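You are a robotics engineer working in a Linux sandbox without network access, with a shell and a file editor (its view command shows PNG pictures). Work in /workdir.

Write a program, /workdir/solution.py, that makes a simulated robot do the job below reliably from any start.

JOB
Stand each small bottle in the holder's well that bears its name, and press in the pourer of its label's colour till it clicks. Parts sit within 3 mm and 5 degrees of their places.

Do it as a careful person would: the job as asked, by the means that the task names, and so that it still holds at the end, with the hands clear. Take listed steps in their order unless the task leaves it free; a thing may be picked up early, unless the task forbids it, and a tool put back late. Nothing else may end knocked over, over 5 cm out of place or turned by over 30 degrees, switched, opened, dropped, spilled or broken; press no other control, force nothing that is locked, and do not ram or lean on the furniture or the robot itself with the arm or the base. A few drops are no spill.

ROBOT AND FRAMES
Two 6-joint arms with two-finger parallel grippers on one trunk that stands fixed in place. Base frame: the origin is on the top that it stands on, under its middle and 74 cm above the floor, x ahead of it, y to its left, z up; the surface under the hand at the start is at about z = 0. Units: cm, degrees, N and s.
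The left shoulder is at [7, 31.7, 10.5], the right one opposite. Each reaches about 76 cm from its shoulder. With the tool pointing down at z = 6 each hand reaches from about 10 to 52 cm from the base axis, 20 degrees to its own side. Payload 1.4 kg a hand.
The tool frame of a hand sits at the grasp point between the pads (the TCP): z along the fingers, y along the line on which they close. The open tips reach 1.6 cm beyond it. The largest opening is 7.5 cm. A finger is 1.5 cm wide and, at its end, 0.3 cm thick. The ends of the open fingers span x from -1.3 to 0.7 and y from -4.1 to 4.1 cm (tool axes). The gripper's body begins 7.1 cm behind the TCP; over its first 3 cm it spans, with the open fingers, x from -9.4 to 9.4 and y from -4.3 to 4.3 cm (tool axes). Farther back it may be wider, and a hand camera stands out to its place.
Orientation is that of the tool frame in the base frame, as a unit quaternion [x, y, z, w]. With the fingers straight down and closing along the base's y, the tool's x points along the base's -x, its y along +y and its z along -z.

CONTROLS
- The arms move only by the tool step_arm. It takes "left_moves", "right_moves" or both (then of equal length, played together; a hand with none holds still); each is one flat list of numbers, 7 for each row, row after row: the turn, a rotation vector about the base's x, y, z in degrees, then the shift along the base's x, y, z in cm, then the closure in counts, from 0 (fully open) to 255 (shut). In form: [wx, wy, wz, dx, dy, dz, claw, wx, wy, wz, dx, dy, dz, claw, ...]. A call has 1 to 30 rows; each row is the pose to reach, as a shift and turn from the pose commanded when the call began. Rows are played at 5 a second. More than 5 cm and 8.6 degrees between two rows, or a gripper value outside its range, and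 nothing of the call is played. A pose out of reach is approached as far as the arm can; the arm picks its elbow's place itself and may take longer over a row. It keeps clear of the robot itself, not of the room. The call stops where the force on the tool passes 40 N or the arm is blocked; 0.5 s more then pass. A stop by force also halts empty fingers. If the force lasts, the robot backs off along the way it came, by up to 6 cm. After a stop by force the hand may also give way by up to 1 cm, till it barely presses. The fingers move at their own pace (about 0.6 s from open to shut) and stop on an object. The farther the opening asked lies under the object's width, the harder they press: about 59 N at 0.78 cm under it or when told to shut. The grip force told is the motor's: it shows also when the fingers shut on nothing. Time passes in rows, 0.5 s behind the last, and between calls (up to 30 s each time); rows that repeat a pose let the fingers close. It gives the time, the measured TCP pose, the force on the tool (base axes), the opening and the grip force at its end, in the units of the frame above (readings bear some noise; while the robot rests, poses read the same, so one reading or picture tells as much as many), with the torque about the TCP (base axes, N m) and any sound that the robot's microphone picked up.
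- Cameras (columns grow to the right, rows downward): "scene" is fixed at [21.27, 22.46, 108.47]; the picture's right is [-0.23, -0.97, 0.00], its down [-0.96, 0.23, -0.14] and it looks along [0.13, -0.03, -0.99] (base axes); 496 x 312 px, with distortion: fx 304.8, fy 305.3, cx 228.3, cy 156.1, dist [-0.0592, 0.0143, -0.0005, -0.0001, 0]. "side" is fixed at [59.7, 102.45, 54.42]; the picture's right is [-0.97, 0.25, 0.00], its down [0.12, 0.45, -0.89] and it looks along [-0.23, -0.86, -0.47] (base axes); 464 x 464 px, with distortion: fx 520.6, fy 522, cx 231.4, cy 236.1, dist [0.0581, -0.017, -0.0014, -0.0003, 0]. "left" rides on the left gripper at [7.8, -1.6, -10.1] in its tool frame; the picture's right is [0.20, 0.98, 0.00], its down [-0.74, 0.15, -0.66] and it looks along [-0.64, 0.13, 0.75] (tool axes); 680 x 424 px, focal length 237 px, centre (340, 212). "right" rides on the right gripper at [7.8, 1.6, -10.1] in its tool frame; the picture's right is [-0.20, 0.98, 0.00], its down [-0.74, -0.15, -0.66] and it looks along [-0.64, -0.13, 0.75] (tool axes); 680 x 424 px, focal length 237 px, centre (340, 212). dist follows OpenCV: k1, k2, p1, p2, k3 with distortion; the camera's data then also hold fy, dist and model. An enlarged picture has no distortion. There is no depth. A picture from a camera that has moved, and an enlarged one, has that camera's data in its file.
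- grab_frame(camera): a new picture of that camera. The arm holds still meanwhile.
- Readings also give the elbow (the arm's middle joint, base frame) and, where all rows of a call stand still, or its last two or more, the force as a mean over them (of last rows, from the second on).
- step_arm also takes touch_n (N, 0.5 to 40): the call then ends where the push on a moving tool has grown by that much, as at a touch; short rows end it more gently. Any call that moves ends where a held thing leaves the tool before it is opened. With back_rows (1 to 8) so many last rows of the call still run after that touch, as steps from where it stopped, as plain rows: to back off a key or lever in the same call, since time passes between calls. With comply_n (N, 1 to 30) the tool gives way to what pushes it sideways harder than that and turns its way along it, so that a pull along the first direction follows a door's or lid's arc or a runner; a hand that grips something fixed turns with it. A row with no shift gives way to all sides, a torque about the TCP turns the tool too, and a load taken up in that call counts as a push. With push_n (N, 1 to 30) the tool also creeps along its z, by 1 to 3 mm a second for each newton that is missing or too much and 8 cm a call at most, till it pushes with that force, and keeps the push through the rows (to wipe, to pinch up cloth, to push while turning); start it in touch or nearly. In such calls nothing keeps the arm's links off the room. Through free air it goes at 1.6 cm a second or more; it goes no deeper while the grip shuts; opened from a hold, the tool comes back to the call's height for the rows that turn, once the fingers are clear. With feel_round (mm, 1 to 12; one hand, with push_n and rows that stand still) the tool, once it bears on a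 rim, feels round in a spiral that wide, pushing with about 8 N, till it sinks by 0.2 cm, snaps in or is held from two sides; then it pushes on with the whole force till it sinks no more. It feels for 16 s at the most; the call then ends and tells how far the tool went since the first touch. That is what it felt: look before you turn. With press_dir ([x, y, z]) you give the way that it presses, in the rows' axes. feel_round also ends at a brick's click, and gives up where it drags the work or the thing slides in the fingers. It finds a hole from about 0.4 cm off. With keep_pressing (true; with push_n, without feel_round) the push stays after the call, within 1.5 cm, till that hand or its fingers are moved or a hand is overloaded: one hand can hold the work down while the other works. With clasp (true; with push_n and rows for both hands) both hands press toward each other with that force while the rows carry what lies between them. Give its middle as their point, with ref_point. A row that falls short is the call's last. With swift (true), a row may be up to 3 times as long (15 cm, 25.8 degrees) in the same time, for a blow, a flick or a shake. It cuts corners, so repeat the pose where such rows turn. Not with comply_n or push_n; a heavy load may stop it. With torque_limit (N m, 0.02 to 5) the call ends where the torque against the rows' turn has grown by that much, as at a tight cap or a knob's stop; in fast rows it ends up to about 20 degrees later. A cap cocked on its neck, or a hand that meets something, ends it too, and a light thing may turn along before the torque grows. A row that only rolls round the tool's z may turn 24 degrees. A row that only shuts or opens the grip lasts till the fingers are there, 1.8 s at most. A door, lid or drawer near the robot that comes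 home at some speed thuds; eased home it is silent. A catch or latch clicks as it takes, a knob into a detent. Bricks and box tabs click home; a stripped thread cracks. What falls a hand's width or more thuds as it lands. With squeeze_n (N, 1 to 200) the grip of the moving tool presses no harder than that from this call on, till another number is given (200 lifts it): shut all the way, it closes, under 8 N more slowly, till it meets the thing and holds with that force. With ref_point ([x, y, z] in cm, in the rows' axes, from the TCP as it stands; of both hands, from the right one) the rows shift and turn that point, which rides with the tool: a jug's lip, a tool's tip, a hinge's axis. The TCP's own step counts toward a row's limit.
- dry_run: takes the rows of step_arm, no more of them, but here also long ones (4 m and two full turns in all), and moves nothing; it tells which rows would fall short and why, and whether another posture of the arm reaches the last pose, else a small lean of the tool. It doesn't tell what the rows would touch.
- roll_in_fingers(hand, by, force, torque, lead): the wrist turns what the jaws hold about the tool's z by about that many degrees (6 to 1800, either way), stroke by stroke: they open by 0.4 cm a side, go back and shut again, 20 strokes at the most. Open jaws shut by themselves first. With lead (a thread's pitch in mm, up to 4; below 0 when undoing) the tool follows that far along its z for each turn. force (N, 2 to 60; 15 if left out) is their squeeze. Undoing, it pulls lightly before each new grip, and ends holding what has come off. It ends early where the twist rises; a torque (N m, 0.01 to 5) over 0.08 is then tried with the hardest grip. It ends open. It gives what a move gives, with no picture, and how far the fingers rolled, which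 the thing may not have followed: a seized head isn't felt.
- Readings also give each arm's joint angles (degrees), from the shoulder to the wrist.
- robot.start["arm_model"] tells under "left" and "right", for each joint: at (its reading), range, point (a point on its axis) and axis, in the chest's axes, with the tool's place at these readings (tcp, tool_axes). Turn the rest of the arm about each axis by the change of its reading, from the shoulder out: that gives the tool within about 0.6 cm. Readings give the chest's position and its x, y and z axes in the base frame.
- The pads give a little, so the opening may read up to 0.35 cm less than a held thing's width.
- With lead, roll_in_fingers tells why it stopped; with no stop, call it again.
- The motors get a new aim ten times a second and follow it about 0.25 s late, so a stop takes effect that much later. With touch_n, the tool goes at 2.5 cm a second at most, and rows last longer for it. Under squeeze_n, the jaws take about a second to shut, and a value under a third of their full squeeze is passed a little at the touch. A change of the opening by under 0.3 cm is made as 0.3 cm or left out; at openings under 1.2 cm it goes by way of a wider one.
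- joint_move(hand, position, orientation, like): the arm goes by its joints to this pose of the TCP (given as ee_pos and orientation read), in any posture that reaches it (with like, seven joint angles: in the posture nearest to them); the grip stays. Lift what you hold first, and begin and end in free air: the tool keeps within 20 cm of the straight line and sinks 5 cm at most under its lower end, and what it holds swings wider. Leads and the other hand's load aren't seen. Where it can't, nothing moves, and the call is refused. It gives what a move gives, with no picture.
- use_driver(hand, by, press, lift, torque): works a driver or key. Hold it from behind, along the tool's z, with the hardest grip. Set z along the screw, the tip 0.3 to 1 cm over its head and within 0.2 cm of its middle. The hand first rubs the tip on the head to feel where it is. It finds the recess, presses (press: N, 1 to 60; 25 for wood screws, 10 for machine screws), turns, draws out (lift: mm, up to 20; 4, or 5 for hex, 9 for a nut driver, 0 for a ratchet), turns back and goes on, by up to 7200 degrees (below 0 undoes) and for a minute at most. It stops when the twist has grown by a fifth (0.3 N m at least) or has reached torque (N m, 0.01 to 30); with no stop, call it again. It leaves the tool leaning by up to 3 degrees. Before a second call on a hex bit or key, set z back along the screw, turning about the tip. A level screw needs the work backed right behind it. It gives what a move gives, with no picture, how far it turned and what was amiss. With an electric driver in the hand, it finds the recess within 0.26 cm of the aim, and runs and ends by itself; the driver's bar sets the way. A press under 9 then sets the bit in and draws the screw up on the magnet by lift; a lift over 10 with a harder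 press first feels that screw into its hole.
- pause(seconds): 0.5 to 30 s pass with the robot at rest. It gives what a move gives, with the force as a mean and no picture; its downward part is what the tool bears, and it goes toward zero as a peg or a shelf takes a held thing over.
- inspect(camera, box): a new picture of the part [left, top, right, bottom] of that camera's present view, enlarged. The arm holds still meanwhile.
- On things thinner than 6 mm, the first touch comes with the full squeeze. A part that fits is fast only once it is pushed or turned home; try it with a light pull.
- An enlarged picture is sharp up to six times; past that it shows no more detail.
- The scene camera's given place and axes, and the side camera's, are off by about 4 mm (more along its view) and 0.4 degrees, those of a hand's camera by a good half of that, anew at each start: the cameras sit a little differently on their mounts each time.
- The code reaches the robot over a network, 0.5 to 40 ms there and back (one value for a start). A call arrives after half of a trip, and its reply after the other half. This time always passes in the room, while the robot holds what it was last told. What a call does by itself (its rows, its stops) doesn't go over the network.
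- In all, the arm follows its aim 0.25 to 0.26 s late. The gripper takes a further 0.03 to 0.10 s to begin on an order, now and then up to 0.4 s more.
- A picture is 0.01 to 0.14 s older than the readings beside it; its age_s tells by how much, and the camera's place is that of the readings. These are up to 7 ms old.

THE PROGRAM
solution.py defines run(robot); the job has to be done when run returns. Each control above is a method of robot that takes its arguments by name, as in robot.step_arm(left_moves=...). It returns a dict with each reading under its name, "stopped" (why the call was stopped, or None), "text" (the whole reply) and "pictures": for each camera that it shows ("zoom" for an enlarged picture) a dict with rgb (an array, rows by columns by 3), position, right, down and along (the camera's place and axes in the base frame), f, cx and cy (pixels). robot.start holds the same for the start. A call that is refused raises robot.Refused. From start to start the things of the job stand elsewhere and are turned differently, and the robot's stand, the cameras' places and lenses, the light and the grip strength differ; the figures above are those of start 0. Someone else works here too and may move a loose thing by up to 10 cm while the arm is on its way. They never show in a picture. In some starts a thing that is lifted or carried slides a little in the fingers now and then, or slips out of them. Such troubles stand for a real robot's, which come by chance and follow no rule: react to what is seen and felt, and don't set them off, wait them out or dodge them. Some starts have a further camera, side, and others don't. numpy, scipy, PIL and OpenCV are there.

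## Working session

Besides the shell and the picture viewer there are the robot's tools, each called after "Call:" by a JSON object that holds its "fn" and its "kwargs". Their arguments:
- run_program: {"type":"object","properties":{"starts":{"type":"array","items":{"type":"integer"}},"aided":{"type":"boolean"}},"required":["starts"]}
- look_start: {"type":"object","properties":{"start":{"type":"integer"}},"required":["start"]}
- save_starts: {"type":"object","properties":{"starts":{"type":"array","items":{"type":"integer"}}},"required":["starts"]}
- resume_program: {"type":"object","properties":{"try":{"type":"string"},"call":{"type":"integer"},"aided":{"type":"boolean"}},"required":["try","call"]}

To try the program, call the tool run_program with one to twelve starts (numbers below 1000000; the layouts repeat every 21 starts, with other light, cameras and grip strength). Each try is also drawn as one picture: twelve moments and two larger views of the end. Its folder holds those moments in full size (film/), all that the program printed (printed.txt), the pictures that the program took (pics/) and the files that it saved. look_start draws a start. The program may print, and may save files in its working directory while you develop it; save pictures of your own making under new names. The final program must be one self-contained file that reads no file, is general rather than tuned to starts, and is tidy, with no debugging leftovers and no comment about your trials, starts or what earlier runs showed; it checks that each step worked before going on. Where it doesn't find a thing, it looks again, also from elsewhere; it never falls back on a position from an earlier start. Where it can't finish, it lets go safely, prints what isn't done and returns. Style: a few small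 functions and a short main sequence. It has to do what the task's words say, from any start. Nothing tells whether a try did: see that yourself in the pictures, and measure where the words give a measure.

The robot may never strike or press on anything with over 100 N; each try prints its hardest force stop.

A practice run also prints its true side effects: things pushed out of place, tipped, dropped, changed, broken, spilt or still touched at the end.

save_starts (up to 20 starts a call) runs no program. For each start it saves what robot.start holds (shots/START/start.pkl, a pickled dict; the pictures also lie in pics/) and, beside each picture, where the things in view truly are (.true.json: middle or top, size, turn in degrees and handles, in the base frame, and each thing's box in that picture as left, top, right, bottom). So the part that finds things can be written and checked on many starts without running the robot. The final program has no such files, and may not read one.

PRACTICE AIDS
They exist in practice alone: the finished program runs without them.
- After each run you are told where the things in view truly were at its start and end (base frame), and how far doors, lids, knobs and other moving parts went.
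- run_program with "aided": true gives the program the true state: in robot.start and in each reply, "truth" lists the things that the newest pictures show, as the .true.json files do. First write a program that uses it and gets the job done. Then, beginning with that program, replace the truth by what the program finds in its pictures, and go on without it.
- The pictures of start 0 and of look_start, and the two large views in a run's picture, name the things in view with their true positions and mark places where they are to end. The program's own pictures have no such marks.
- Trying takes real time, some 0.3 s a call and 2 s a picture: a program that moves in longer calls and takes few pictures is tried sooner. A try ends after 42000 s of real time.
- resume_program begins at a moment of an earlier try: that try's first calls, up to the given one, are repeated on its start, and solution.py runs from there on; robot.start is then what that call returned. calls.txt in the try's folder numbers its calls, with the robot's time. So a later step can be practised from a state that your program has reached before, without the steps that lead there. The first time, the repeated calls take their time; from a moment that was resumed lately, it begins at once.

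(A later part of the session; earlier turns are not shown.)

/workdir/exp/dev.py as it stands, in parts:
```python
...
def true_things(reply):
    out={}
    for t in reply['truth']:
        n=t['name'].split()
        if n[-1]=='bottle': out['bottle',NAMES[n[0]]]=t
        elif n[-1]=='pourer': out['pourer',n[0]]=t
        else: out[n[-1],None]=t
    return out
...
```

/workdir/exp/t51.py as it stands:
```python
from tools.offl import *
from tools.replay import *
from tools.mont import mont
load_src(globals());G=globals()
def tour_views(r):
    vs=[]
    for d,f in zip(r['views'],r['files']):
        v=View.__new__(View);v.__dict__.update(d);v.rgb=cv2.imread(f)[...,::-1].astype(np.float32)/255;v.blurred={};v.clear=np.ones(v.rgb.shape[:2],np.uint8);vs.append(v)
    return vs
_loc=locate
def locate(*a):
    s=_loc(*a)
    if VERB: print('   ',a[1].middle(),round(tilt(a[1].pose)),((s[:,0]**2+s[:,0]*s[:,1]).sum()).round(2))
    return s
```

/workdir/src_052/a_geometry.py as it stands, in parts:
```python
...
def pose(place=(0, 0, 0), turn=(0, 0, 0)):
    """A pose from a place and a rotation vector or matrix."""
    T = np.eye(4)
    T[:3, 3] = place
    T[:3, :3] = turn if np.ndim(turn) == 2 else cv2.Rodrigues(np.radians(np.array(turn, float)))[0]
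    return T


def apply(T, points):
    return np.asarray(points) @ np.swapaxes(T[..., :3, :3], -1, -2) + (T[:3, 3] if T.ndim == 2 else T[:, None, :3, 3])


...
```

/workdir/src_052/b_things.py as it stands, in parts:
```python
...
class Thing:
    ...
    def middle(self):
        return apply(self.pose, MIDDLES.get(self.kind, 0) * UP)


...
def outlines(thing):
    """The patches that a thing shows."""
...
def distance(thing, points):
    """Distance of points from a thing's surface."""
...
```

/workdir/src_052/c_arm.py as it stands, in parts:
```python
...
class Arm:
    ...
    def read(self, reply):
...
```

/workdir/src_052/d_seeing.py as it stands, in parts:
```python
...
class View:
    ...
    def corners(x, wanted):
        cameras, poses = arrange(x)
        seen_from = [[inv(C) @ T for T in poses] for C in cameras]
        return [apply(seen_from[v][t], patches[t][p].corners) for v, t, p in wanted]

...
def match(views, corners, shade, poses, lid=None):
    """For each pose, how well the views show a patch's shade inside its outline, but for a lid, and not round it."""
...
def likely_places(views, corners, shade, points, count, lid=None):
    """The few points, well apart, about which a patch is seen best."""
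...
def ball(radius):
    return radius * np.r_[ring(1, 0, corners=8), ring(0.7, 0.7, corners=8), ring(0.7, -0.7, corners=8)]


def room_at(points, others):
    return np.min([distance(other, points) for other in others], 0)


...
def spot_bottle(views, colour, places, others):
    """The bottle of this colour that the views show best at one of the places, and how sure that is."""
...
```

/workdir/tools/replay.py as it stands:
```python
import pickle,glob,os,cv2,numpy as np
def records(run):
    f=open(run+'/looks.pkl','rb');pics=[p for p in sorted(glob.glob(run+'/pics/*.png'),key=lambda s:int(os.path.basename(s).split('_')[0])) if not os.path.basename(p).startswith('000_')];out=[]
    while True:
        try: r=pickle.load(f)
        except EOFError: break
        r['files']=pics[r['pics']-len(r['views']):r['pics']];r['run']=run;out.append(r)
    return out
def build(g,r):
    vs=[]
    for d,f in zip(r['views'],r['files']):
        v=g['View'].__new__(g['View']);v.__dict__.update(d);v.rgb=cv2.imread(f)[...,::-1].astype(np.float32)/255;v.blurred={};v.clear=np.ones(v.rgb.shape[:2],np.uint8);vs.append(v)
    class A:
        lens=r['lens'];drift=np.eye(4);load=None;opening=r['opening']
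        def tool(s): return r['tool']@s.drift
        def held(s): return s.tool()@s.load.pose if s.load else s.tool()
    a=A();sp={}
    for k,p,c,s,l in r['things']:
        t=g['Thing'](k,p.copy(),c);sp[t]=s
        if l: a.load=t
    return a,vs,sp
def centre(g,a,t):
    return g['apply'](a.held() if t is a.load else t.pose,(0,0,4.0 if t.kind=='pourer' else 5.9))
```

```bash
cd /workdir; cat runs/052_start189/printed.txt; grep -B8 -A3 "left the tool" runs/0[45]*/log.txt | grep -E "n[0-9]+ held.*left the tool" | cut -c1-120; sed -n '/^>> stand blue/,/^== survey/p' runs/050_start181/log.txt | cut -c1-220 | sed -n 12,50p
```

```text
Setback: the arm was stopped: stopped in row 18 (left hand): the held thing left the tool; the commanded pose is now the measured one.
Setback: the arm was stopped: stopped in row 7 (left hand): the held thing left the tool; the commanded pose is now the measured one.
Not done: the green pourer has not clicked into its bottle.
runs/040_start103/log.txt:304 t=413.3 n16 held [ 60.91 -25.32   7.14] aim-q [0. 0. 0. 0. 0. 0.] F [3.1 0.4 0.5] op 0.0 {
runs/041_start115/log.txt:82 t=149.3 n10 held [33.73 -2.74  5.36] aim-q [0. 0. 0. 0. 0. 0.] F [ 1.2  0.5 -1.2] op 0.0 {'
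runs/041_start116/log.txt:312 t=395.4 n13 held [ 59.92 -48.8    3.33] aim-q [0. 0. 0. 0. 0. 0.] F [ 0.   0.5 -1.5] op 4.
runs/041_start123/log.txt:250 t=358.4 n11 held [ 19.21 -18.35   4.  ] aim-q [0. 0. 0. 0. 0. 0.] F [-0.3 -0.1  0.3] op 2.
runs/042_start123/log.txt:50 t=79.1 n9 held [49.03  4.54  4.85] aim-q [0. 0. 0. 0. 0. 0.] F [ 0.2  0.  -0.5] op 0.0 {'st
runs/042_start123/log.txt:160 t=238.0 n11 held [74.78 29.52  7.46] aim-q [0. 0. 0. 0. 0. 0.] F [-1.3 -0.2 -0.8] op 0.0 {
runs/042_start128/log.txt:648 t=709.2 n9 held [21.9  13.62  5.58] aim-q [0. 0. 0. 0. 0. 0.] F [-0.7 -0.2 -2.6] op 0.0 {'
runs/042_start129/log.txt:437 t=618.0 n24 held [ 30.29 -30.24   6.65] aim-q [0. 0. 0. 0. 0. 0.] F [0.4 0.7 0.6] op 0.0 {
runs/042_start129/log.txt:677 t=975.6 n9 held [ 38.1  -39.32   5.03] aim-q [0. 0. 0. 0. 0. 0.] F [-0.4 -0.8 -1.7] op 0.0
runs/044_start126/log.txt:467 t=737.8 n25 held [54.89 36.54 16.75] aim-q [0. 0. 0. 0. 0. 0.] F [-0.2 -0.3  0.9] op 0.0 {
runs/044_start148/log.txt:538 t=725.6 n26 held [30.37  4.58 20.59] aim-q [0. 0. 0. 0. 0. 0.] F [-0.3  2.4  1.7] op 0.0 {
runs/044_start150/log.txt:176 t=240.3 n8 held [ 12.12 -26.64   5.49] aim-q [0. 0. 0. 0. 0. 0.] F [ 1.2 -0.4 -0.7] op 0.0
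runs/044_start156/log.txt:215 t=294.7 n14 held [ 43.03 -24.21   7.17] aim-q [0. 0. 0. 0. 0. 0.] F [2.7 0.5 0.3] op 0.0 {
runs/044_start157/log.txt:81 t=144.5 n40 held [ 44.47 -46.75   5.69] aim-q [0. 0. 0. 0. 0. 0.] F [-0.2  0.5  1.7] op 0.0
runs/046_start169/log.txt:326 t=455.5 n10 held [ 43.73 -48.67   4.83] aim-q [0. 0. 0. 0. 0. 0.] F [0.  0.  0.4] op 2.42 
runs/049_start162/log.txt:150 t=498.8 n13 held [ 49.55 -26.15   6.15] aim-q [0. 0. 0. 0. 0. 0.] F [-0.2 -0.7  0.6] op 0.
runs/050_start179/log.txt:419 t=547.8 n25 held [ 41.83 -38.59  15.6 ] aim-q [0. 0. 0. 0. 0. 0.] F [ 1.7 -1.5  1.1] op 0.
runs/050_start181/log.txt:632 t=885.3 n25 held [ 36.84 -46.94  17.28] aim-q [0. 0. 0. 0. 0. 0.] F [ 0.6 -1.5  1.7] op 0.
runs/050_start182/log.txt:132 t=248.4 n19 held [46.06 -6.58 15.63] aim-q [0. 0. 0. 0. 0. 0.] F [ 0.4 -0.6 -0.6] op 0.0 {
runs/050_start184/log.txt:93 t=155.7 n41 held [ 40.51 -20.21  13.43] aim-q [0. 0. 0. 0. 0. 0.] F [1.7 1.9 0.8] op 0.0 {'
160 t=241.8 n7 held [15.53  9.67  8.67] aim-q [-0.36  0.91  0.46  0.78 -0.58  0.5 ] F [-0.4 -0.7  1. ] op 7.46 
161 t=244.1 n9 held [15.85 10.88  6.72] aim-q [-0.35  1.27  0.29 -0.65 -0.37 -0.77] F [ 0.6  0.  -0.5] op 7.46 
<< reach_for 17.1s (5.4, 0.0)
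162 t=245.9 n5 held [15.8  10.89  6.69] aim-q [-0.34  1.21  0.3  -0.66 -0.57 -0.67] F [-1.12 -1.51  2.11] op 5.36 
163 t=248.6 n11 held [15.84 10.97  3.65] aim-q [-0.23 -1.82 -1.73 -0.55 -0.53 -0.37] F [-0.3 -0.2 -4.4] op 5.36 
<< take 22.0s 
>> bring
164 t=252.2 n11 held [20.11 -2.93  5.79] aim-q [-0.61 -0.3   0.22  0.4  -0.48  0.76] F [-0.7  1.7  1.8] op 5.07 
<< bring 4.2s 
>> feed ('blue', 'orange', 'green', 'red') holder
>> line_up ('blue', 'orange', 'green', 'red') holder
 look d037 hand [-0.25 -0.2  -0.12 -0.23 -0.1   0.42] | h 9.2  | bb [0.17 0.  ] [-0.17  0.15 -0.31 -1.13  0.88  0.62]
 look d038 hand [-0.   -0.   -0.    0.01  0.    0.03] | h 9.2  | bb [0.14 0.  ] [-0.17  0.16 -0.28 -1.28  0.76  0.68]
!! line_up the blue bottle or its place is not seen
!! feed the blue bottle or its place is not seen
!! stand the blue bottle or its place is not seen
>> back_out
saved 168 back_out
169 t=254.8 n7 held [20.03 -2.91  8.27] aim-q [-0.37  0.41 -2.12 -0.11 -0.23  0.36] F [-1.  -1.3 -3.2] op 5.07 
>> set_aside blue bottle
saved 169 set_aside
>> bring
170 t=259.1 n11 held [17.   12.78  3.36] aim-q [ 0.33  0.8  -2.39 -1.67  0.5   0.67] F [-1.3 -3.5 -3.9] op 5.07 
<< bring 5.1s 
 look d039 hand [-0. -0. -0.  0.  0.  0.] | h 0.0  | bb [0.19 0.  ] [-0.12  0.09 -0.5  -0.68  1.28  0.34]
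173 t=261.4 n8 held [17.44 14.46  3.04] aim-q [ 0.33  1.73  1.86 -0.15  0.7  -0.94] F [ 0.8 -0.9  9. ] op 5.07 
>> lower
174 t=263.6 n8 held [17.39 14.43  2.92] aim-q [ 0.29  3.27  1.82  2.1   0.92 -1.23] F [ 0.8 -2.   8.5] op 5.07 
<< lower 2.3s -1.9228489973963636
>> let_go
175 t=264.9 n4 held [17.56 14.5   3.11] aim-q [ 0.03  0.75  0.03  0.61  0.13 -0.06] F [ 0.36 -0.87  0.92] op 5.07 
176 t=266.6 n5 held [17.3  13.9   9.72] aim-q [ 0.02  0.74  0.03  0.41  0.03 -0.05] F [-0.25 -0.83 -0.04] op 7.25 
177 t=269.2 n10 held [16.07 10.31 16.61] aim-q [ 0.55 -1.06 -1.09  0.73 -0.88 -0.61] F [ 0.9  0.4 -1. ] op 7.25 
 look d040 hand [ 0.17 -0.11 -0.27 -0.3  -0.14  0.01] | h 0.0  | bb [0.85 0.73] [-0.68  0.48  0.    0.33  0.1  -0.  ]
<< let_go 6.4s 
<< set_aside 19.9s 
<< back_out 21.9s 
180 t=273.1 n15 held [11.14 -8.94 23.84] aim-q [-0.38 -0.31  0.82  0.44  0.64 -0.76] F [-0.4  1.   1.4] op 7.25 
 look d041 hand [-0.   -0.03 -0.03 -0.23 -0.12  0.29] | h 5.4 
```

View /workdir/runs/052_start189/film.png

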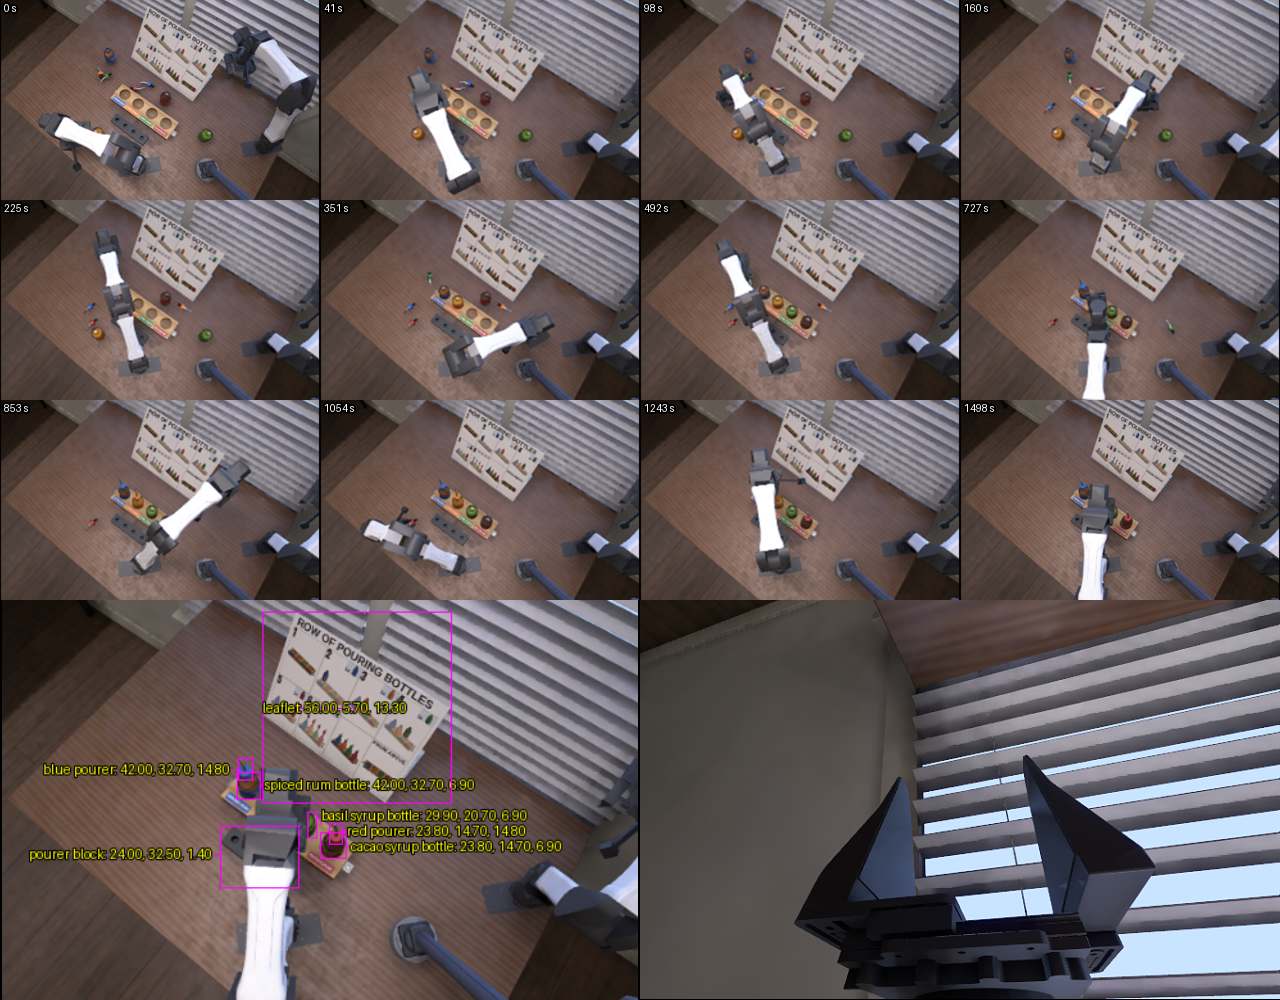

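```bash
cd /workdir; python3 - <<'EOF'
import glob,re,numpy as np
for f in sorted(glob.glob('runs/0[3-5]*/log.txt')):
    L=open(f).read().split('\n');name=None
    for i,l in enumerate(L):
        if l.startswith('>> take'): name=l[8:]
        if 'left the tool' in l and ' held [' in l:
            p=np.array(re.search(r'held \[([^\]]*)\]',l).group(1).split(),float)
            s=[x for x in L[i:] if x.startswith('== survey')]
            m=s and re.search(name+r' \[([^\]]*)\] (\d+)',s[0])
            q=np.array(m.group(1).split(),float) if m else None
            print(f[5:-8],name,re.search(r'row \d+',l).group(0),re.search(r' n\d+',l).group(0),p,'->',q,m and m.group(2),None if q is None else round(np.linalg.norm((p-q)[:2]),1))
EOF
cd runs/052_start189; awk '{printf "%s:%s:%s ", $1,int($2),substr($4,1,4)}' calls.txt | tr ' ' '\n' | awk -F: '$2>730 && $2<850' | tr '\n' ' '; ls film
```

```text
040_start103 red bottle row 10  n16 [ 60.91 -25.32   7.14] -> [ 63.5 -21.    6. ] 0 5.0
041_start115 orange pourer row 10  n10 [33.73 -2.74  5.36] -> [30.9  1.   1.5] 90 4.7
041_start116 red bottle row 11  n13 [ 59.92 -48.8    3.33] -> [ 58.9 -48.    6. ] 0 1.3
041_start123 blue bottle row 10  n11 [ 19.21 -18.35   4.  ] -> [ 18.5 -16.5   6. ] 0 2.0
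042_start123 blue pourer row 9  n9 [49.03  4.54  4.85] -> [46.9  6.9  1.5] 90 3.2
042_start123 blue bottle row 11  n11 [74.78 29.52  7.46] -> [73.3 29.2  6. ] 0 1.5
042_start128 red pourer row 9  n9 [21.9  13.62  5.58] -> [19.7 11.2  1.5] 90 3.3
042_start129 blue pourer row 22  n24 [ 30.29 -30.24   6.65] -> [ 36.3 -32.8   1.5] 90 6.5
042_start129 red pourer row 9  n9 [ 38.1  -39.32   5.03] -> [ 39.  -42.4   1.5] 90 3.2
044_start126 green pourer row 6  n25 [54.89 36.54 16.75] -> [53.6 41.4  1.5] 90 5.0
044_start148 orange pourer row 8  n26 [30.37  4.58 20.59] -> [20.3 25.6  1.5] 90 23.3
044_start150 red pourer row 8  n8 [ 12.12 -26.64   5.49] -> [ 16.  -24.3   1.4] 90 4.5
044_start156 red bottle row 7  n14 [ 43.03 -24.21   7.17] -> [ 51.4 -17.6   2.6] 90 10.7
044_start157 orange pourer row 8  n40 [ 44.47 -46.75   5.69] -> [ 43.  -52.3   1.5] 90 5.7
046_start169 red bottle row 10  n10 [ 43.73 -48.67   4.83] -> [ 43.3 -48.3   6. ] 0 0.6
049_start162 red bottle row 13  n13 [ 49.55 -26.15   6.15] -> [ 49.2 -25.9   5.5] 105 0.4
050_start179 orange pourer row 6  n25 [ 41.83 -38.59  15.6 ] -> [ 43.7 -47.5   1.5] 90 9.1
050_start181 red pourer row 11  n25 [ 36.84 -46.94  17.28] -> None None None
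050_start182 red pourer row 5  n19 [46.06 -6.58 15.63] -> [ 52.2 -11.1   1.4] 90 7.6
050_start184 red pourer row 7  n41 [ 40.51 -20.21  13.43] -> [ 39.3 -15.7   2.7] 68 4.7
411:731:insp 412:732:step 413:734:step 414:737:step 415:737:grab 416:737:insp 417:738:dry_ 418:738:dry_ 419:740:step 420:744:step 421:744:grab 422:744:insp 423:746:step 424:749:step 425:749:grab 426:749:insp 427:752:step 428:754:step 429:756:step 430:758:step 431:759:step 432:760:step 433:762:step 434:764:step 435:766:step 436:768:step 437:768:grab 438:769:insp 439:769:dry_ 440:769:dry_ 441:770:dry_ 442:770:dry_ 443:773:step 444:777:step 445:777:grab 446:778:insp 447:778:dry_ 448:778:dry_ 449:780:step 450:783:step 451:785:step 452:785:grab 453:785:insp 454:788:step 455:790:step 456:793:step 457:795:step 458:798:step 459:801:step 460:802:step 461:804:step 462:806:step 463:808:step 464:811:step 465:811:grab 466:812:insp 467:812:insp 468:816:step 469:816:grab 470:820:step 471:820:grab 472:823:step 473:823:grab 474:827:step 475:828:grab 476:828:insp 477:829:insp 478:831:step 479:831:grab 480:834:step 481:834:grab 482:837:step 483:837:grab 484:848:step 485:848:grab 486:849:insp 487:849:insp 00_0s.png
01_41s.png
02_98s.png
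03_160s.png
04_225s.png
05_351s.png
06_492s.png
07_727s.png
08_853s.png
09_1054s.png
10_1243s.png
11_1498s.png
```

```bash
cd /workdir; ls runs/056_start187/pics | head -16 | tr '\n' ' '; ls runs/056_start187/pics/*.png | wc -l; python3 - <<'EOF'
exec(open('exp/t51.py').read().split('_loc=locate')[0])
import glob
for run in sorted(glob.glob('runs/0[3-5]*')):
    if not os.path.exists(run+'/looks.pkl') or not os.path.exists(run+'/pics'): continue
    try: R=records(run)
    except Exception as e: print(run,e);continue
    out=[]
    for r in R:
        if r['by']=='tour':
            f=[(x['name'][:5],x['centre'],x.get('tilt')) for x in r['truth'] or [] if 'bottle' in x['name'] and x.get('tilt',0)>20]
            if f: out.append((r['id'],f))
    if out: print(run,R[-1]['pics'],len(glob.glob(run+'/pics/*.png')),out)
EOF
du -sh runs; df -h . | tail -1
```

```text
269_right.json 269_right.png 275_scene.json 275_scene.png 276_left.json 276_left.png 277_right.json 277_right.png 282_scene.json 282_scene.png 283_zoom.json 283_zoom.png 284_zoom.json 284_zoom.png 287_scene.json 287_scene.png 164
runs/044_start156 217 221 [(54, [('cacao', [52.1, -17.5, 2.7], 90)]), (62, [('cacao', [52.1, -17.5, 2.7], 90)])]
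runs/048_start162 48 48 [(20, [('basil', [40.2, -24.4, 6.8], 62)]), (28, [('basil', [40.2, -24.4, 6.8], 62)]), (36, [('basil', [40.2, -24.4, 6.8], 62)])]
runs/049_start162 174 174 [(20, [('basil', [40.2, -24.4, 6.8], 62)]), (41, [('cacao', [49.3, -25.9, 5.6], 100)])]
runs/056_start187 163 164 [(22, [('peach', [18.1, 14.4, 2.7], 90)]), (30, [('peach', [18.1, 14.4, 2.7], 90)]), (71, [('peach', [17.9, 14.5, 2.7], 90)]), (79, [('peach', [17.9, 14.5, 2.7], 90)]), (87, [('peach', [17.9, 14.5, 2.7], 90)]), (99, [('peach', [17.9, 14.5, 2.7], 90)])]
7.8G	runs
/dev/vda        252G  9.6G   72G  12% /
```

```bash
cd /workdir; sed -i "s|if not os.path.basename(p).startswith('000_')\];out=\[\]|if not os.path.basename(p).startswith('000_')][OFF.get(os.path.basename(run),0):];out=[]|; s|^def records|OFF={'056_start187':1}\ndef records|" tools/replay.py; cat > exp/t70.py <<'EOF'
exec(open('exp/t51.py').read().split('_loc=locate')[0])
import time
def tours(run,ids):
    R=[r for r in records('runs/'+run) if r['by']=='tour' and r['id'] in ids]
    vs=[v for r in R for v in tour_views(r)];others=[Thing(*t) for t in R[0]['fixed']]
    truth={x['name'].split()[0]:x for r in R for x in r['truth'] or [] if 'bottle' in x['name']}
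    return vs,others,GRID[norm(GRID-R[0]['base'][:3,3],axis=-1)<80],{NAMES[k]:v for k,v in truth.items()}
CASES=[('044_start156',[54],'red'),('044_start156',[54,62],'red'),('048_start162',[20],'green'),('049_start162',[20],'green'),('049_start162',[41],'red'),('056_start187',[22],'orange'),('056_start187',[22,30],'orange'),('056_start187',[71],'orange'),('056_start187',[79,87],'orange'),('056_start187',[99],'orange')]
EOF
python3 - <<'EOF'
exec(open('exp/t70.py').read())
_loc=locate
def locate(*a):
    p=a[1].middle();s=_loc(*a);t=a[1]
    print('    ',p.round(1),'->',t.middle().round(1),t.pose[:3,2],((s[:,0]**2+s[:,0]*s[:,1]).sum()).round(2),'m',(match(a[0],outlines(t)[0].corners[::2],t.colour,t.pose[None])).round(2),(match(a[0],outlines(t)[1].corners[::2],t.colour,t.pose[None])).round(2))
    return s
for run,ids,c in CASES:
    vs,others,places,truth=tours(run,ids);print(run,ids,truth[c]['centre'],truth[c]['tilt'])
    t=time.time();b,s=spot_bottle(vs,c,places,others);print('  =>',b and b.middle(),s,round(time.time()-t,1))
EOF
```

```text
044_start156 [54] [52.1, -17.5, 2.7] 90
     [ 51.8 -17.2   6. ] -> [ 52.5 -16.6   6. ] [-0.  0.  1.] 0.52 m [0.59] [0.07]
     [ 52.8 -19.2   6. ] -> [ 53.2 -17.5   6. ] [-0. -0.  1.] 0.33 m [0.35] [0.01]
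     [ 16.  -37.8   6. ] -> [ 15.6 -38.3   6. ] [0. 0. 1.] 0.07 m [0.23] [0.15]
     [ 50.  -17.    2.7] -> [ 49.4 -17.1   2.4] [-0.98  0.2   0.05] 1.02 m [2.32] [0.]
     [ 15.9 -37.1   2.7] -> [ 16.2 -35.5   2.2] [-0.95  0.32  0.02] 0.1 m [0.18] [0.]
     [ 49.4 -18.    5.2] -> [ 49.4 -17.8   4.4] [-0.73 -0.06  0.68] 1.45 m [2.79] [0.97]
     [ 48.  -17.8   5.4] -> [ 49.5 -18.2   4.8] [-0.65 -0.23  0.73] 1.13 m [3.12] [1.02]
  => [ 49.43 -17.12   2.43] 0.7630806678282207 1.0
044_start156 [54, 62] [52.1, -17.5, 2.7] 90
     [ 51.5 -17.2   6. ] -> [ 51.7 -17.3   6. ] [0. 0. 1.] 1.05 m [2.11] [0.]
     [ 53.  -19.2   6. ] -> [ 53. -19.   6.] [0. 0. 1.] 0.29 m [0.71] [0.]
     [ 48.8 -17.    6. ] -> [ 51.5 -16.7   6. ] [-0.  0.  1.] 0.87 m [1.76] [0.28]
     [ 52.2 -16.6   2.7] -> [ 51.4 -17.6   2.6] [ 0.75  0.67 -0.  ] 15.12 m [4.56] [1.38]
     [ 52.9 -18.1   2.7] -> [ 51.4 -17.6   2.6] [ 0.74  0.67 -0.  ] 14.94 m [4.57] [1.39]
     [ 51.5 -18.5   3.8] -> [ 51.6 -17.9   2.6] [ 0.91 -0.24 -0.34] 2.1 m [5.65] [0.53]
     [ 36.7 -29.1   7.1] -> [ 37.7 -28.1   6.7] [ 0.02 -0.58  0.82] 0.7 m [0.18] [0.26]
  => [ 51.43 -17.56   2.62] 11.342848573036212 1.8
048_start162 [20] [40.2, -24.4, 6.8] 62
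     [ 43.8 -20.8   7. ] -> [ 43.9 -21.1   7. ] [-0. -0.  1.] 0.37 m [0.2] [0.]
     [ 13.8 -21.5   6. ] -> [ 12.9 -21.2   6. ] [-0.  0.  1.] 0.08 m [0.09] [0.]
     [ 48.8 -16.5   6. ] -> [ 48.6 -16.9   6. ] [-0. -0.  1.] 0.02 m [0.06] [0.]
     [ 16.  -20.6   2.7] -> [ 17.2 -21.4   2.3] [0.76 0.64 0.07] 0.22 m [0.44] [0.]
     [ 43.1 -21.5   2.7] -> [ 42.5 -21.5   2.7] [-0.2  -0.98  0.01] 0.26 m [0.21] [0.51]
     [ 40.7 -23.6   7.8] -> [ 40.1 -24.4   6.8] [0.61 0.63 0.48] 9.03 m [6.98] [5.95]
     [ 37.6 -25.4   5.3] -> [ 38.5 -25.3   4.5] [-0.4   0.78 -0.47] 1.38 m [2.3] [0.51]
  => [ 40.13 -24.4    6.77] 3.161778300126634 1.2
049_start162 [20] [40.2, -24.4, 6.8] 62
     [ 43.8 -20.8   7. ] -> [ 43.7 -21.2   7. ] [-0. -0.  1.] 0.28 m [0.24] [0.]
     [ 13.8 -21.5   6. ] -> [ 12.9 -21.2   6. ] [-0.  0.  1.] 0.08 m [0.13] [0.]
     [ 48.5 -16.5   6. ] -> [ 48.7 -16.8   6. ] [-0. -0.  1.] 0.03 m [0.07] [0.]
     [ 38.3 -25.5   2.7] -> [ 38.5 -25.3   3. ] [-0.5   0.86 -0.1 ] 1.33 m [1.33] [0.54]
     [ 12.8 -20.5   2.7] -> [ 13.1 -19.7   2.7] [-0.89 -0.45 -0.01] 0.1 m [0.31] [0.]
     [ 40.7 -23.6   7.8] -> [ 40.1 -24.4   6.8] [0.61 0.63 0.49] 9.12 m [6.95] [5.91]
     [ 37.6 -25.4   5.3] -> [ 38.5 -25.4   4.5] [-0.41  0.78 -0.48] 1.42 m [2.18] [0.34]
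  => [ 40.14 -24.4    6.78] 3.1936481621714483 1.2
049_start162 [41] [49.3, -25.9, 5.6] 100
     [ 56.8 -27.8   6. ] -> [ 57.3 -28.5   6. ] [0. 0. 1.] 0.39 m [0.31] [0.]
     [ 58.2 -28.8   6. ] -> [ 57.4 -28.5   6. ] [ 0. -0.  1.] 0.42 m [0.3] [0.]
     [ 57.2 -25.8   6. ] -> [ 57.4 -25.9   6. ] [-0.  0.  1.] 0.3 m [0.12] [0.]
     [ 56.7 -28.9   2.7] -> [ 56.  -28.1   2.4] [-0.99  0.09  0.09] 0.24 m [1.4] [0.43]
     [ 43.5 -48.5   2.7] -> [ 45.1 -49.6   2.3] [0.34 0.94 0.04] 0.23 m [0.33] [0.]
     [ 48.6 -26.7   6.8] -> [ 49.2 -25.9   5.5] [-0.84  0.47 -0.27] 9.22 m [3.25] [2.45]
     [ 51.1 -27.2   6.7] -> [ 50.8 -26.8   6. ] [-0.74 -0.15  0.66] 0.63 m [2.18] [0.84]
  => [ 49.16 -25.9    5.47] 3.2252724788721365 1.0
056_start187 [22] [18.1, 14.4, 2.7] 90
     [ 49.8 -24.8   7. ] -> [ 48.3 -25.4   7. ] [-0.  0.  1.] 0.93 m [0.65] [0.04]
     [ 43.8 -18.5   7. ] -> [ 44.8 -18.7   7. ] [-0.  0.  1.] 0.14 m [0.02] [0.01]
     [17.5 11.2  6. ] -> [17.1 12.9  6. ] [-0. -0.  1.] 0.38 m [0.61] [0.03]
     [ 50.5 -25.5   2.7] -> [ 49.1 -25.4   1.7] [ 0.95 -0.29 -0.09] 1.55 m [0.31] [0.13]
     [ 44.5 -19.4   2.7] -> [ 42.7 -19.6   1.8] [ 0.98 -0.19 -0.09] 1.01 m [0.15] [0.14]
     [30.7 -7.1  7.3] -> [30.2 -7.5  9. ] [-0.08 -0.19  0.98] 1.97 m [1.02] [0.22]
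     [ 49.1 -25.1   3.8] -> [ 47.9 -24.8   5.3] [ 0.62  0.04 -0.78] 1.5 m [0.36] [1.01]
  => [ 49.09 -25.42   1.66] 1.1589594057072536 1.4
056_start187 [22, 30] [18.1, 14.4, 2.7] 90
     [ 49.8 -24.2   7. ] -> [ 48.4 -25.4   7. ] [-0.  0.  1.] 1.44 m [0.79] [0.08]
     [16.8 11.   6. ] -> [16.8 11.2  6. ] [-0. -0.  1.] 0.6 m [1.89] [0.03]
     [ 43.8 -18.5   7. ] -> [ 44.7 -19.2   7. ] [ 0. -0.  1.] 0.18 m [0.13] [0.13]
     [ 50.3 -25.    2.7] -> [ 49.3 -25.4   1.5] [ 0.98 -0.1  -0.15] 2.5 m [0.43] [0.51]
     [ 43.9 -17.9   2.7] -> [ 42.7 -18.9   1.6] [ 0.43  0.88 -0.18] 1.92 m [0.44] [0.86]
     [30.7 -7.1  7.3] -> [30.1 -7.5  9.2] [-0.11 -0.19  0.98] 4.28 m [1.97] [0.51]
     [ 47.2 -24.8   5.2] -> [ 46.8 -24.6   3.7] [-0.72  0.19  0.67] 1.37 m [0.8] [0.4]
  => [ 49.31 -25.38   1.52] 1.8741128037755792 2.7
056_start187 [71] [17.9, 14.5, 2.7] 90
     [ 49.8 -24.8   7. ] -> [ 50.2 -25.3   7. ] [ 0. -0.  1.] 0.15 m [0.11] [0.09]
     [16.5 11.2  6. ] -> [16.9 11.7  6. ] [ 0. -0.  1.] 0.45 m [0.99] [0.]
     [ 39.  -44.5   6. ] -> [ 38.9 -43.1   6. ] [-0.  0.  1.] 0.11 m [0.11] [0.01]
     [ 50.5 -25.5   2.7] -> [ 49.1 -25.3   1.6] [ 0.96 -0.25 -0.08] 1.4 m [0.32] [0.36]
     [16.5 14.5  2.7] -> [17.2 14.4  2.9] [0.13 0.99 0.01] 0.87 m [0.93] [0.64]
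     [ 46.9 -24.9   5.2] -> [ 46.8 -24.5   3.7] [-0.71  0.24  0.66] 0.58 m [0.63] [0.51]
     [ 35.3 -13.6   5.4] -> [ 35.1 -13.2   3.8] [-0.58 -0.11  0.8 ] 0.88 m [0.07] [0.26]
  => [ 49.07 -25.34   1.58] 1.0487618052379732 1.3
056_start187 [79, 87] [17.9, 14.5, 2.7] 90
     [17.5 10.8  6. ] -> [17.4 11.7  6. ] [-0.  0.  1.] 0.85 m [1.58] [0.38]
     [ 49.8 -24.2   7. ] -> [ 50.5 -25.    7. ] [ 0. -0.  1.] 0.2 m [0.2] [0.04]
     [16.8 18.   6. ] -> [16.4 17.6  6. ] [ 0. -0.  1.] 0.33 m [0.48] [0.]
     [ 50.5 -25.5   2.7] -> [ 49.3 -25.4   1.7] [ 0.98 -0.16 -0.12] 1.98 m [0.52] [0.35]
     [16.6 14.1  2.7] -> [17.1 14.5  2.8] [0.11 0.99 0.03] 2.37 m [1.71] [1.37]
     [ 47.3 -25.9   5.4] -> [ 47.3 -26.5   3.6] [-0.54 -0.48  0.69] 2.35 m [0.66] [0.15]
     [30.6 -7.6  7.1] -> [30.8 -7.6  8.7] [ 0.05 -0.23  0.97] 3.21 m [0.78] [0.62]
  => [17.14 14.47  2.79] 1.777760797900093 2.6
056_start187 [99] [17.9, 14.5, 2.7] 90
     [ 49.8 -24.8   7. ] -> [ 50.2 -25.3   7. ] [ 0. -0.  1.] 0.11 m [0.1] [0.09]
     [16.  12.5  6. ] -> [16.5 13.2  6. ] [-0. -0.  1.] 0.34 m [0.59] [0.03]
     [ 39.5 -44.8   6. ] -> [ 39.2 -43.4   6. ] [ 0. -0.  1.] 0.08 m [0.08] [0.]
     [ 50.5 -25.5   2.7] -> [ 49.1 -25.4   1.6] [ 0.96 -0.28 -0.1 ] 1.36 m [0.39] [0.25]
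     [16.4 14.3  2.7] -> [16.6 13.7  2.7] [-0.05  1.    0.03] 0.71 m [0.52] [0.34]
     [ 46.9 -24.9   5.2] -> [ 46.8 -24.7   3.7] [-0.72  0.18  0.67] 0.58 m [0.7] [0.39]
     [ 35.6 -13.6   5.4] -> [ 35.1 -13.2   3.6] [-0.58 -0.11  0.8 ] 1.02 m [0.16] [0.21]
  => [ 49.1  -25.44   1.6 ] 1.0235989597047688 1.3
```

```bash
cd /workdir; cat > exp/t71.py <<'EOF'
exec(open('exp/t70.py').read())
import sys,glob
runs=[r for r in sorted(glob.glob('runs/0[45]*')) if os.path.exists(r+'/looks.pkl') and os.path.exists(r+'/pics') and r[5:8] in('043','044','050','054')][int(sys.argv[1])::2]
for run in runs:
    R=[r for r in records(run) if r['by']=='tour']
    if not R: continue
    r=R[0];vs=tour_views(r);others=[Thing(*t) for t in r['fixed']];places=GRID[norm(GRID-r['base'][:3,3],axis=-1)<80]
    T=true_things({'truth':r['truth']}) if r['truth'] else {};out=[]
    for kind,c in [('block',None),*itertools.product(('bottle','pourer'),COLOURS)]:
        t,s=SPOTTERS[kind](vs,c,places,others)
        if s>1: others.append(t)
        e=norm((t.middle()-T[kind,c]['centre'])[:2]) if t and (kind,c) in T else -1
        out.append(f'{s:4.1f}'+('!' if e>3.5 else '?' if e<0 else ' '))
    print(run[5:],*out,flush=True)
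EOF
python3 - 0 < exp/t71.py > v/a.txt & python3 - 1 < exp/t71.py > v/b.txt; wait; cat v/a.txt v/b.txt
```

```text
043_start126  6.6   9.1   4.7   5.1   6.5   8.7   2.5   5.2   2.7 
043_start136  3.2   6.4   4.1   3.7   8.1   4.1   1.3   3.2   4.0 
043_start138  6.7   4.4   5.0  10.0   4.3   5.5   0.9   2.6   4.7 
043_start140  6.5   4.9   3.2   3.3   5.3   4.6   2.5   4.3   5.8 
043_start142  6.4   7.7   4.0   9.4   5.5   5.5   3.2   3.3   3.4 
043_start144  5.8   9.3   4.3   4.4   5.5   4.8   4.8   4.4   3.1 
044_start126  6.8   9.0   4.7   4.8   7.4   8.8   2.3   4.8   2.7 
044_start148  9.5   6.4   3.0  12.3   5.0   4.3   1.7   3.0   3.6 
044_start150  7.8   5.9   3.7   5.0  12.0   2.5   2.5   4.7   5.0 
044_start153  5.5   9.3   3.8   6.6   7.3   3.6   1.7   2.4   2.4 
044_start156  6.6   2.6   3.8   3.1   9.1   3.5   3.2   6.3   2.8 
044_start158  5.9   5.5   4.7   7.9   4.1   4.2   3.8   2.9   4.3 
050_start174  5.9   8.8   3.3   6.5   6.8   3.4   1.1   4.1   2.8 
050_start177  5.9   3.7   3.9   2.8  10.7   3.3   2.3   7.7   2.8 
050_start179  7.1   7.2   5.3   7.3   4.9   5.5   4.5   4.5   3.1 
050_start181  7.9   6.7   6.0   5.5   2.4   7.0   2.7   6.7   3.2 
050_start183  7.9   5.0   3.1   5.9   4.2   4.5   2.5   3.8   4.8 
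050_start185  7.5   4.3   3.0   8.6   7.9   3.1   1.1   3.2   3.5 
054_start187  8.3   5.7   3.8   5.3   6.9   1.5   2.2   2.9   4.4 
043_start135  6.1   3.7   4.3   2.9  11.2   2.7   3.4   8.6   3.3 
043_start137  7.7   5.7   5.8   8.1   5.5   4.9   4.4   4.1   3.6 
043_start139  5.8   7.4   6.9   6.3   2.7   5.9   3.1   5.6   2.3 
043_start141  7.8   5.4   3.8   6.5   4.6   4.0   2.8   3.4   4.3 
043_start143  7.6   5.0   2.8   9.1   8.3   3.6   1.9   3.3   3.0 
043_start147  6.0   8.9   4.2   5.1   7.1   6.6   2.6   4.8   2.8 
044_start145  9.2   6.8   4.2   7.6   6.1   3.7   3.0   3.2   4.1 
044_start149  5.5   7.1   2.9   6.8   3.1   3.2   2.3   3.8   1.7 
044_start152  6.4   6.2   3.8   4.9   8.0   3.6   4.6   5.2   5.3 
044_start155  6.4   5.9   4.5   8.0   9.4   5.5   2.4   3.8   3.0 
044_start157  4.6   6.9   4.4   3.8  10.5   4.5   1.4   3.5   4.6 
044_start159  6.9   3.8   4.6  11.4   5.2   5.3   1.4   4.4   4.7 
050_start176  7.2   5.5   3.5   7.5   7.7   3.7   2.2   3.1   2.5 
050_start178  6.4   5.7   4.0   4.9   9.0   4.0   2.4   4.7   4.3 
050_start180  7.4   4.7   4.9   8.9   2.7   3.9   1.7   3.1   5.1 
050_start182  7.7   5.9   3.2   2.4   6.8   5.5   3.5   3.6   5.4 
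050_start184  6.8   5.6   2.5   8.9   5.1   6.8   4.7   2.4   3.8 
050_start186  7.5   7.6   5.7   5.6   5.9   4.6   3.0   4.6   3.2 
```

```bash
cd /workdir; cat > exp/t72.py <<'EOF'
exec(open('exp/t70.py').read())
def bottle_poses(views, colour, places, others):
    label, neck = (patch.corners[::2] for patch in outlines(Thing("bottle", pose(), colour)))
    free, aloft = places[room_at(places + 3.3 * UP, others) > 1.9], np.vstack([places + z * UP for z in (4.5, 6, 7.5)])
    for place in likely_places(views, label, colour, free, 3, label[len(label) // 2:]):
        in_well = min(distance(other, place + UP * 2) for other in others if other.kind == "holder") < 2
        yield pose(place + in_well * WELL_FLOOR * UP), (1, 1, 0.01, 0.01, 0.01, 0.01), 0.5
    for points, leans, spread, weight in (
            (free + LYING["bottle"][2, 3] * UP, [90], (1, 1, 0.3, 3, 3, 6), 0.4),
            (aloft[np.abs(room_at(aloft, others) - 3.5) < 1.5], range(0, 121, 15), (1, 1, 1, 6, 6, 6), 0.2)):
        for point in likely_places(views, ball(2.6), colour, points, 3):
            poses = np.array([pose(point, yaw * UP) @ pose(turn=(0, lean, 0)) @ pose(-height * UP)
                              for lean in leans for yaw in range(0, 360, 8) for height in HS])
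            score = match(views, label, colour, poses) + match(views, neck, colour, poses)
            for _ in range(NK):
                best = poses[score.argmax()]
                score[(poses[:, :3, 2] @ best[:3, 2] > 0.8)&(norm(apply(poses,[4.7*UP])[:,0]-apply(best,4.7*UP),axis=1)<DD)] = -1
                yield best, spread, weight
def spot_bottle(views, colour, places, others):
    found = [(None, 0)]
    for start, spread, weight in bottle_poses(views, colour, places, others):
        bottle = Thing("bottle", start, colour);p=bottle.middle()
        shares = locate(views, bottle, spread, 1 + spread[2] / 2, 0.3)
        s=(shares[:, 0] ** 2 + shares[:, 0] * shares[:, 1]).sum();room=(room_at(apply(bottle.pose,BALLS['bottle'][:3,:3]),[TABLE,*others])-BALLS['bottle'][:3,3]).min()
        if s>VERB: print('    ',p.round(1),start[:3,2],'->',bottle.middle().round(1),bottle.pose[:3,2],round(s,2),round(room,1))
        if room>-1.2: found.append((bottle, weight * s))
    return max(found, key=lambda pair: pair[1])
import sys
HS=(2.7,4.7,6.7);NK=4;DD=1.5;VERB=2
for run,ids,c in CASES:
    vs,others,places,truth=tours(run,ids);print(run,ids,truth[c]['centre'],truth[c]['tilt'])
    t=time.time();b,s=spot_bottle(vs,c,places,others);print('  =>',b and b.middle(),s,round(time.time()-t,1))
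EOF
python3 - < exp/t72.py
```

```text
044_start156 [54] [52.1, -17.5, 2.7] 90
     [ 50.6 -18.6   2.7] [-0.5  -0.87  0.  ] -> [ 49.7 -19.2   2.5] [-0.73 -0.68 -0.06] 5.09 -1.5
     [ 51.8 -16.3   2.7] [0.44 0.9  0.  ] -> [ 51.5 -17.5   2.5] [0.74 0.67 0.  ] 7.72 -3.7
  => [ 49.39 -17.75   4.47] 0.2975464707647772 3.5
044_start156 [54, 62] [52.1, -17.5, 2.7] 90
     [ 52.2 -16.7   2.7] [0.77 0.64 0.  ] -> [ 51.4 -17.6   2.6] [ 0.75  0.67 -0.  ] 15.04 -3.6
     [ 50.6 -18.6   2.7] [-0.5  -0.87  0.  ] -> [ 49.8 -19.1   2.5] [-0.72 -0.69 -0.09] 10.25 -1.5
     [ 52.3 -18.6   2.7] [-0.1  -0.99  0.  ] -> [ 49.8 -19.1   2.5] [-0.72 -0.69 -0.09] 10.03 -1.5
     [ 52.8 -16.    2.7] [0.17 0.98 0.  ] -> [ 51.4 -17.6   2.6] [ 0.74  0.67 -0.  ] 14.97 -3.6
     [ 51.5 -17.2   4.5] [0.77 0.64 0.  ] -> [ 51.4 -17.6   2.6] [ 0.75  0.66 -0.  ] 14.75 -3.6
  => [ 51.84 -18.35   2.44] 0.6652804962287316 5.9
048_start162 [20] [40.2, -24.4, 6.8] 62
     [ 41.  -24.3   2.7] [0.67 0.74 0.  ] -> [ 40.7 -24.2   3. ] [0.72 0.69 0.05] 2.51 -3.3
     [ 39.4 -24.9   7. ] [0.47 0.53 0.71] -> [ 40.1 -24.4   6.8] [0.61 0.63 0.49] 9.12 -0.2
     [ 37.4 -26.2   5.9] [-0.7  -0.51 -0.5 ] -> [ 38.9 -25.6   5.9] [-0.63 -0.62 -0.47] 3.46 -0.2
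     [ 39.2 -24.9   7.5] [0.85 0.53 0.  ] -> [ 40.1 -24.4   6.8] [0.61 0.63 0.48] 8.75 -0.2
     [ 39.9 -24.4   7.6] [0.58 0.64 0.5 ] -> [ 40.1 -24.4   6.8] [0.61 0.63 0.48] 9.18 -0.2
     [ 38.5 -26.    6.2] [-0.69 -0.67 -0.26] -> [ 38.9 -25.6   5.9] [-0.62 -0.63 -0.47] 3.33 -0.2
     [ 40.4 -24.5   5.1] [ 0.74  0.62 -0.26] -> [ 40.5 -24.2   5.8] [ 0.72  0.68 -0.1 ] 3.65 -0.5
     [ 38.8 -23.8   7.8] [0.82 0.51 0.26] -> [ 40.1 -24.4   6.8] [0.61 0.63 0.48] 8.99 -0.2
  => [ 40.13 -24.4    6.77] 1.8362383829683104 4.0
049_start162 [20] [40.2, -24.4, 6.8] 62
     [ 41.  -24.3   2.7] [0.67 0.74 0.  ] -> [ 40.6 -24.2   3.2] [0.72 0.69 0.03] 2.42 -3.0
     [ 39.4 -24.9   7. ] [0.47 0.53 0.71] -> [ 40.1 -24.4   6.8] [0.6  0.63 0.49] 9.21 -0.3
     [ 37.4 -26.2   5.9] [-0.7  -0.51 -0.5 ] -> [ 38.5 -26.    5.5] [-0.61 -0.62 -0.5 ] 4.22 -0.2
     [ 39.2 -24.9   7.5] [0.85 0.53 0.  ] -> [ 40.1 -24.4   6.8] [0.61 0.63 0.48] 9.13 -0.2
     [ 39.9 -24.4   7.6] [0.58 0.64 0.5 ] -> [ 40.1 -24.4   6.8] [0.61 0.63 0.49] 9.23 -0.2
     [ 38.5 -26.    6.2] [-0.69 -0.67 -0.26] -> [ 38.8 -25.7   5.9] [-0.65 -0.63 -0.43] 3.49 -0.2
     [ 40.4 -24.5   5.1] [ 0.74  0.62 -0.26] -> [ 40.6 -24.    5.8] [ 0.72  0.68 -0.12] 3.45 -0.6
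     [ 38.8 -23.8   7.8] [0.82 0.51 0.26] -> [ 40.1 -24.4   6.8] [0.61 0.63 0.49] 9.11 -0.2
  => [ 40.14 -24.4    6.78] 1.845548370932888 4.0
049_start162 [41] [49.3, -25.9, 5.6] 100
     [ 48.7 -26.7   6.8] [-0.62  0.6  -0.5 ] -> [ 49.2 -25.9   5.5] [-0.84  0.47 -0.27] 8.99 -0.7
     [ 49.4 -25.8   5.1] [-0.85  0.45 -0.26] -> [ 49.2 -25.9   5.5] [-0.85  0.46 -0.25] 9.21 -0.6
     [ 51.6 -27.2   6.2] [ 0.97  0.   -0.26] -> [ 50.5 -26.9   6.3] [ 0.98 -0.14 -0.1 ] 2.04 -0.1
     [ 51.6 -27.    5.8] [ 0.88 -0.39  0.26] -> [ 51.3 -27.1   6.2] [ 0.85 -0.47  0.25] 5.34 -0.2
     [ 54.6 -27.2   4.7] [ 0.97  0.   -0.26] -> [ 50.8 -26.9   6.1] [ 0.96 -0.26 -0.07] 2.99 -0.3
  => [ 49.16 -25.89   5.46] 1.8410920726133626 3.2
056_start187 [22] [18.1, 14.4, 2.7] 90
     [30.5 -7.6  9.2] [-0.06 -0.25  0.97] -> [30.2 -7.5  9.1] [-0.08 -0.19  0.98] 2.02 -0.2
     [30.7 -7.1  7.3] [-0.03 -0.26  0.97] -> [30.2 -7.5  9. ] [-0.08 -0.19  0.98] 2.02 -0.2
     [30.8 -6.4  5.4] [-0.12 -0.49  0.87] -> [30.9 -7.3  3.8] [ 0.03 -0.29  0.96] 2.35 -3.0
     [ 45.  -26.3   3.6] [-0.91 -0.33 -0.26] -> [ 46.5 -25.7   1.4] [-0.97 -0.23 -0.13] 2.03 -2.7
     [ 41.4 -19.7   4.8] [ 0.83  0.24 -0.5 ] -> [ 42.6 -19.3   1.7] [ 0.83  0.37 -0.41] 2.35 -2.6
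  => [ 48.3  -25.39   7.  ] 0.46748342354678224 3.7
056_start187 [22, 30] [18.1, 14.4, 2.7] 90
     [ 45.9 -26.1   2.7] [-0.94 -0.34  0.  ] -> [ 46.2 -25.9   1.8] [-0.97 -0.25 -0.  ] 2.35 -3.0
     [ 47.8 -28.1   2.7] [-0.37 -0.93  0.  ] -> [ 47.8 -27.3   1.7] [-0.39 -0.92  0.  ] 2.83 -2.6
     [ 47.7 -25.1   2.7] [-1.   -0.07  0.  ] -> [ 46.7 -25.3   1.9] [-0.98 -0.03  0.17] 2.29 -2.5
     [17.  14.2  2.7] [-0.37 -0.93  0.  ] -> [16.9 14.   2.5] [-0.46 -0.89 -0.01] 5.98 -0.4
     [18.  16.6  2.7] [0.31 0.95 0.  ] -> [17.9 15.9  2.7] [0.44 0.9  0.05] 3.47 -0.3
     [18.1 16.   2.7] [-0.1  -0.99  0.  ] -> [17.9 14.9  2.5] [-0.19 -0.98  0.07] 2.25 -0.6
     [30.5 -7.6  9.2] [-0.06 -0.25  0.97] -> [30.  -7.5  9.2] [-0.11 -0.19  0.98] 4.3 0.0
     [30.6 -6.4  5.4] [ 0.15 -0.48  0.87] -> [30.9 -7.2  2.9] [ 0.04 -0.28  0.96] 4.37 -3.9
     [30.7 -7.1  7.3] [-0.03 -0.26  0.97] -> [30.1 -7.5  9.2] [-0.11 -0.19  0.98] 4.25 -0.0
     [31.1 -6.9  5.4] [-0.44  0.23  0.87] -> [29.6 -5.9  3.2] [-0.39  0.17  0.9 ] 3.25 -3.4
     [ 40.7 -16.7   3.6] [-0.48  0.84 -0.26] -> [ 41.9 -18.3   1.1] [-0.63  0.75 -0.2 ] 2.02 -2.9
  => [16.87 14.    2.54] 2.3933445939498488 6.9
056_start187 [71] [17.9, 14.5, 2.7] 90
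     [16.6 13.9  2.7] [-0.5  -0.87  0.  ] -> [16.7 14.3  2.4] [-0.48 -0.88 -0.01] 3.13 -0.5
     [30.  -7.2  9.2] [-0.23 -0.12  0.97] -> [30.1 -7.5  9.2] [-0.11 -0.18  0.98] 2.48 -0.0
  => [16.72 14.31  2.36] 1.2508546986435534 3.6
056_start187 [79, 87] [17.9, 14.5, 2.7] 90
     [ 48.  -28.1   2.7] [-0.37 -0.93  0.  ] -> [ 47.8 -27.2   1.6] [-0.41 -0.91 -0.02] 2.63 -2.6
     [ 46.1 -26.1   2.7] [-0.94 -0.34  0.  ] -> [ 46.5 -25.9   1.7] [-0.96 -0.3  -0.  ] 2.47 -2.8
     [16.8 13.4  2.7] [-0.37 -0.93  0.  ] -> [16.7 14.   2.6] [-0.46 -0.89 -0.  ] 7.04 -0.3
     [17.9 15.7  2.7] [0.44 0.9  0.  ] -> [18.  16.5  2.6] [0.5  0.86 0.03] 4.59 -0.4
     [17.4 13.7  2.7] [0.67 0.74 0.  ] -> [16.6 14.5  2.6] [ 0.79  0.61 -0.07] 2.21 -0.3
     [16.8 14.2  2.7] [-0.37 -0.93  0.  ] -> [16.7 14.   2.6] [-0.46 -0.89 -0.  ] 7.04 -0.3
     [17.7 16.6  2.7] [0.44 0.9  0.  ] -> [18.  16.5  2.6] [0.5  0.87 0.03] 4.55 -0.4
     [17.9 16.   2.7] [-0.1  -0.99  0.  ] -> [17.5 14.6  2.8] [-0.28 -0.95  0.1 ] 3.45 -0.4
     [30.  -7.2  7.3] [-0.23 -0.12  0.97] -> [30.1 -7.5  9.2] [-0.11 -0.18  0.98] 4.55 -0.1
     [30.3 -6.5  5.5] [-0.07 -0.7   0.71] -> [30.3 -7.7  5.1] [-0.14 -0.38  0.91] 2.78 -1.6
     [30.4 -7.8  9.2] [ 0.04 -0.25  0.97] -> [30.6 -7.7  9. ] [ 0.02 -0.24  0.97] 3.44 -0.2
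     [30.6 -6.9  5.4] [-0.47 -0.17  0.87] -> [30.2 -6.8  3.6] [-0.21 -0.14  0.97] 3.62 -3.2
  => [16.66 14.01  2.61] 2.8167607043117253 6.9
056_start187 [99] [17.9, 14.5, 2.7] 90
     [16.8 13.6  2.7] [-0.37 -0.93  0.  ] -> [16.7 14.2  2.5] [-0.47 -0.88 -0.01] 2.81 -0.5
     [ 45.  -26.3   3.6] [-0.91 -0.33 -0.26] -> [ 46.5 -25.7   1.4] [-0.97 -0.23 -0.11] 2.15 -2.7
  => [16.68 14.19  2.45] 1.124392993715265 3.6
```

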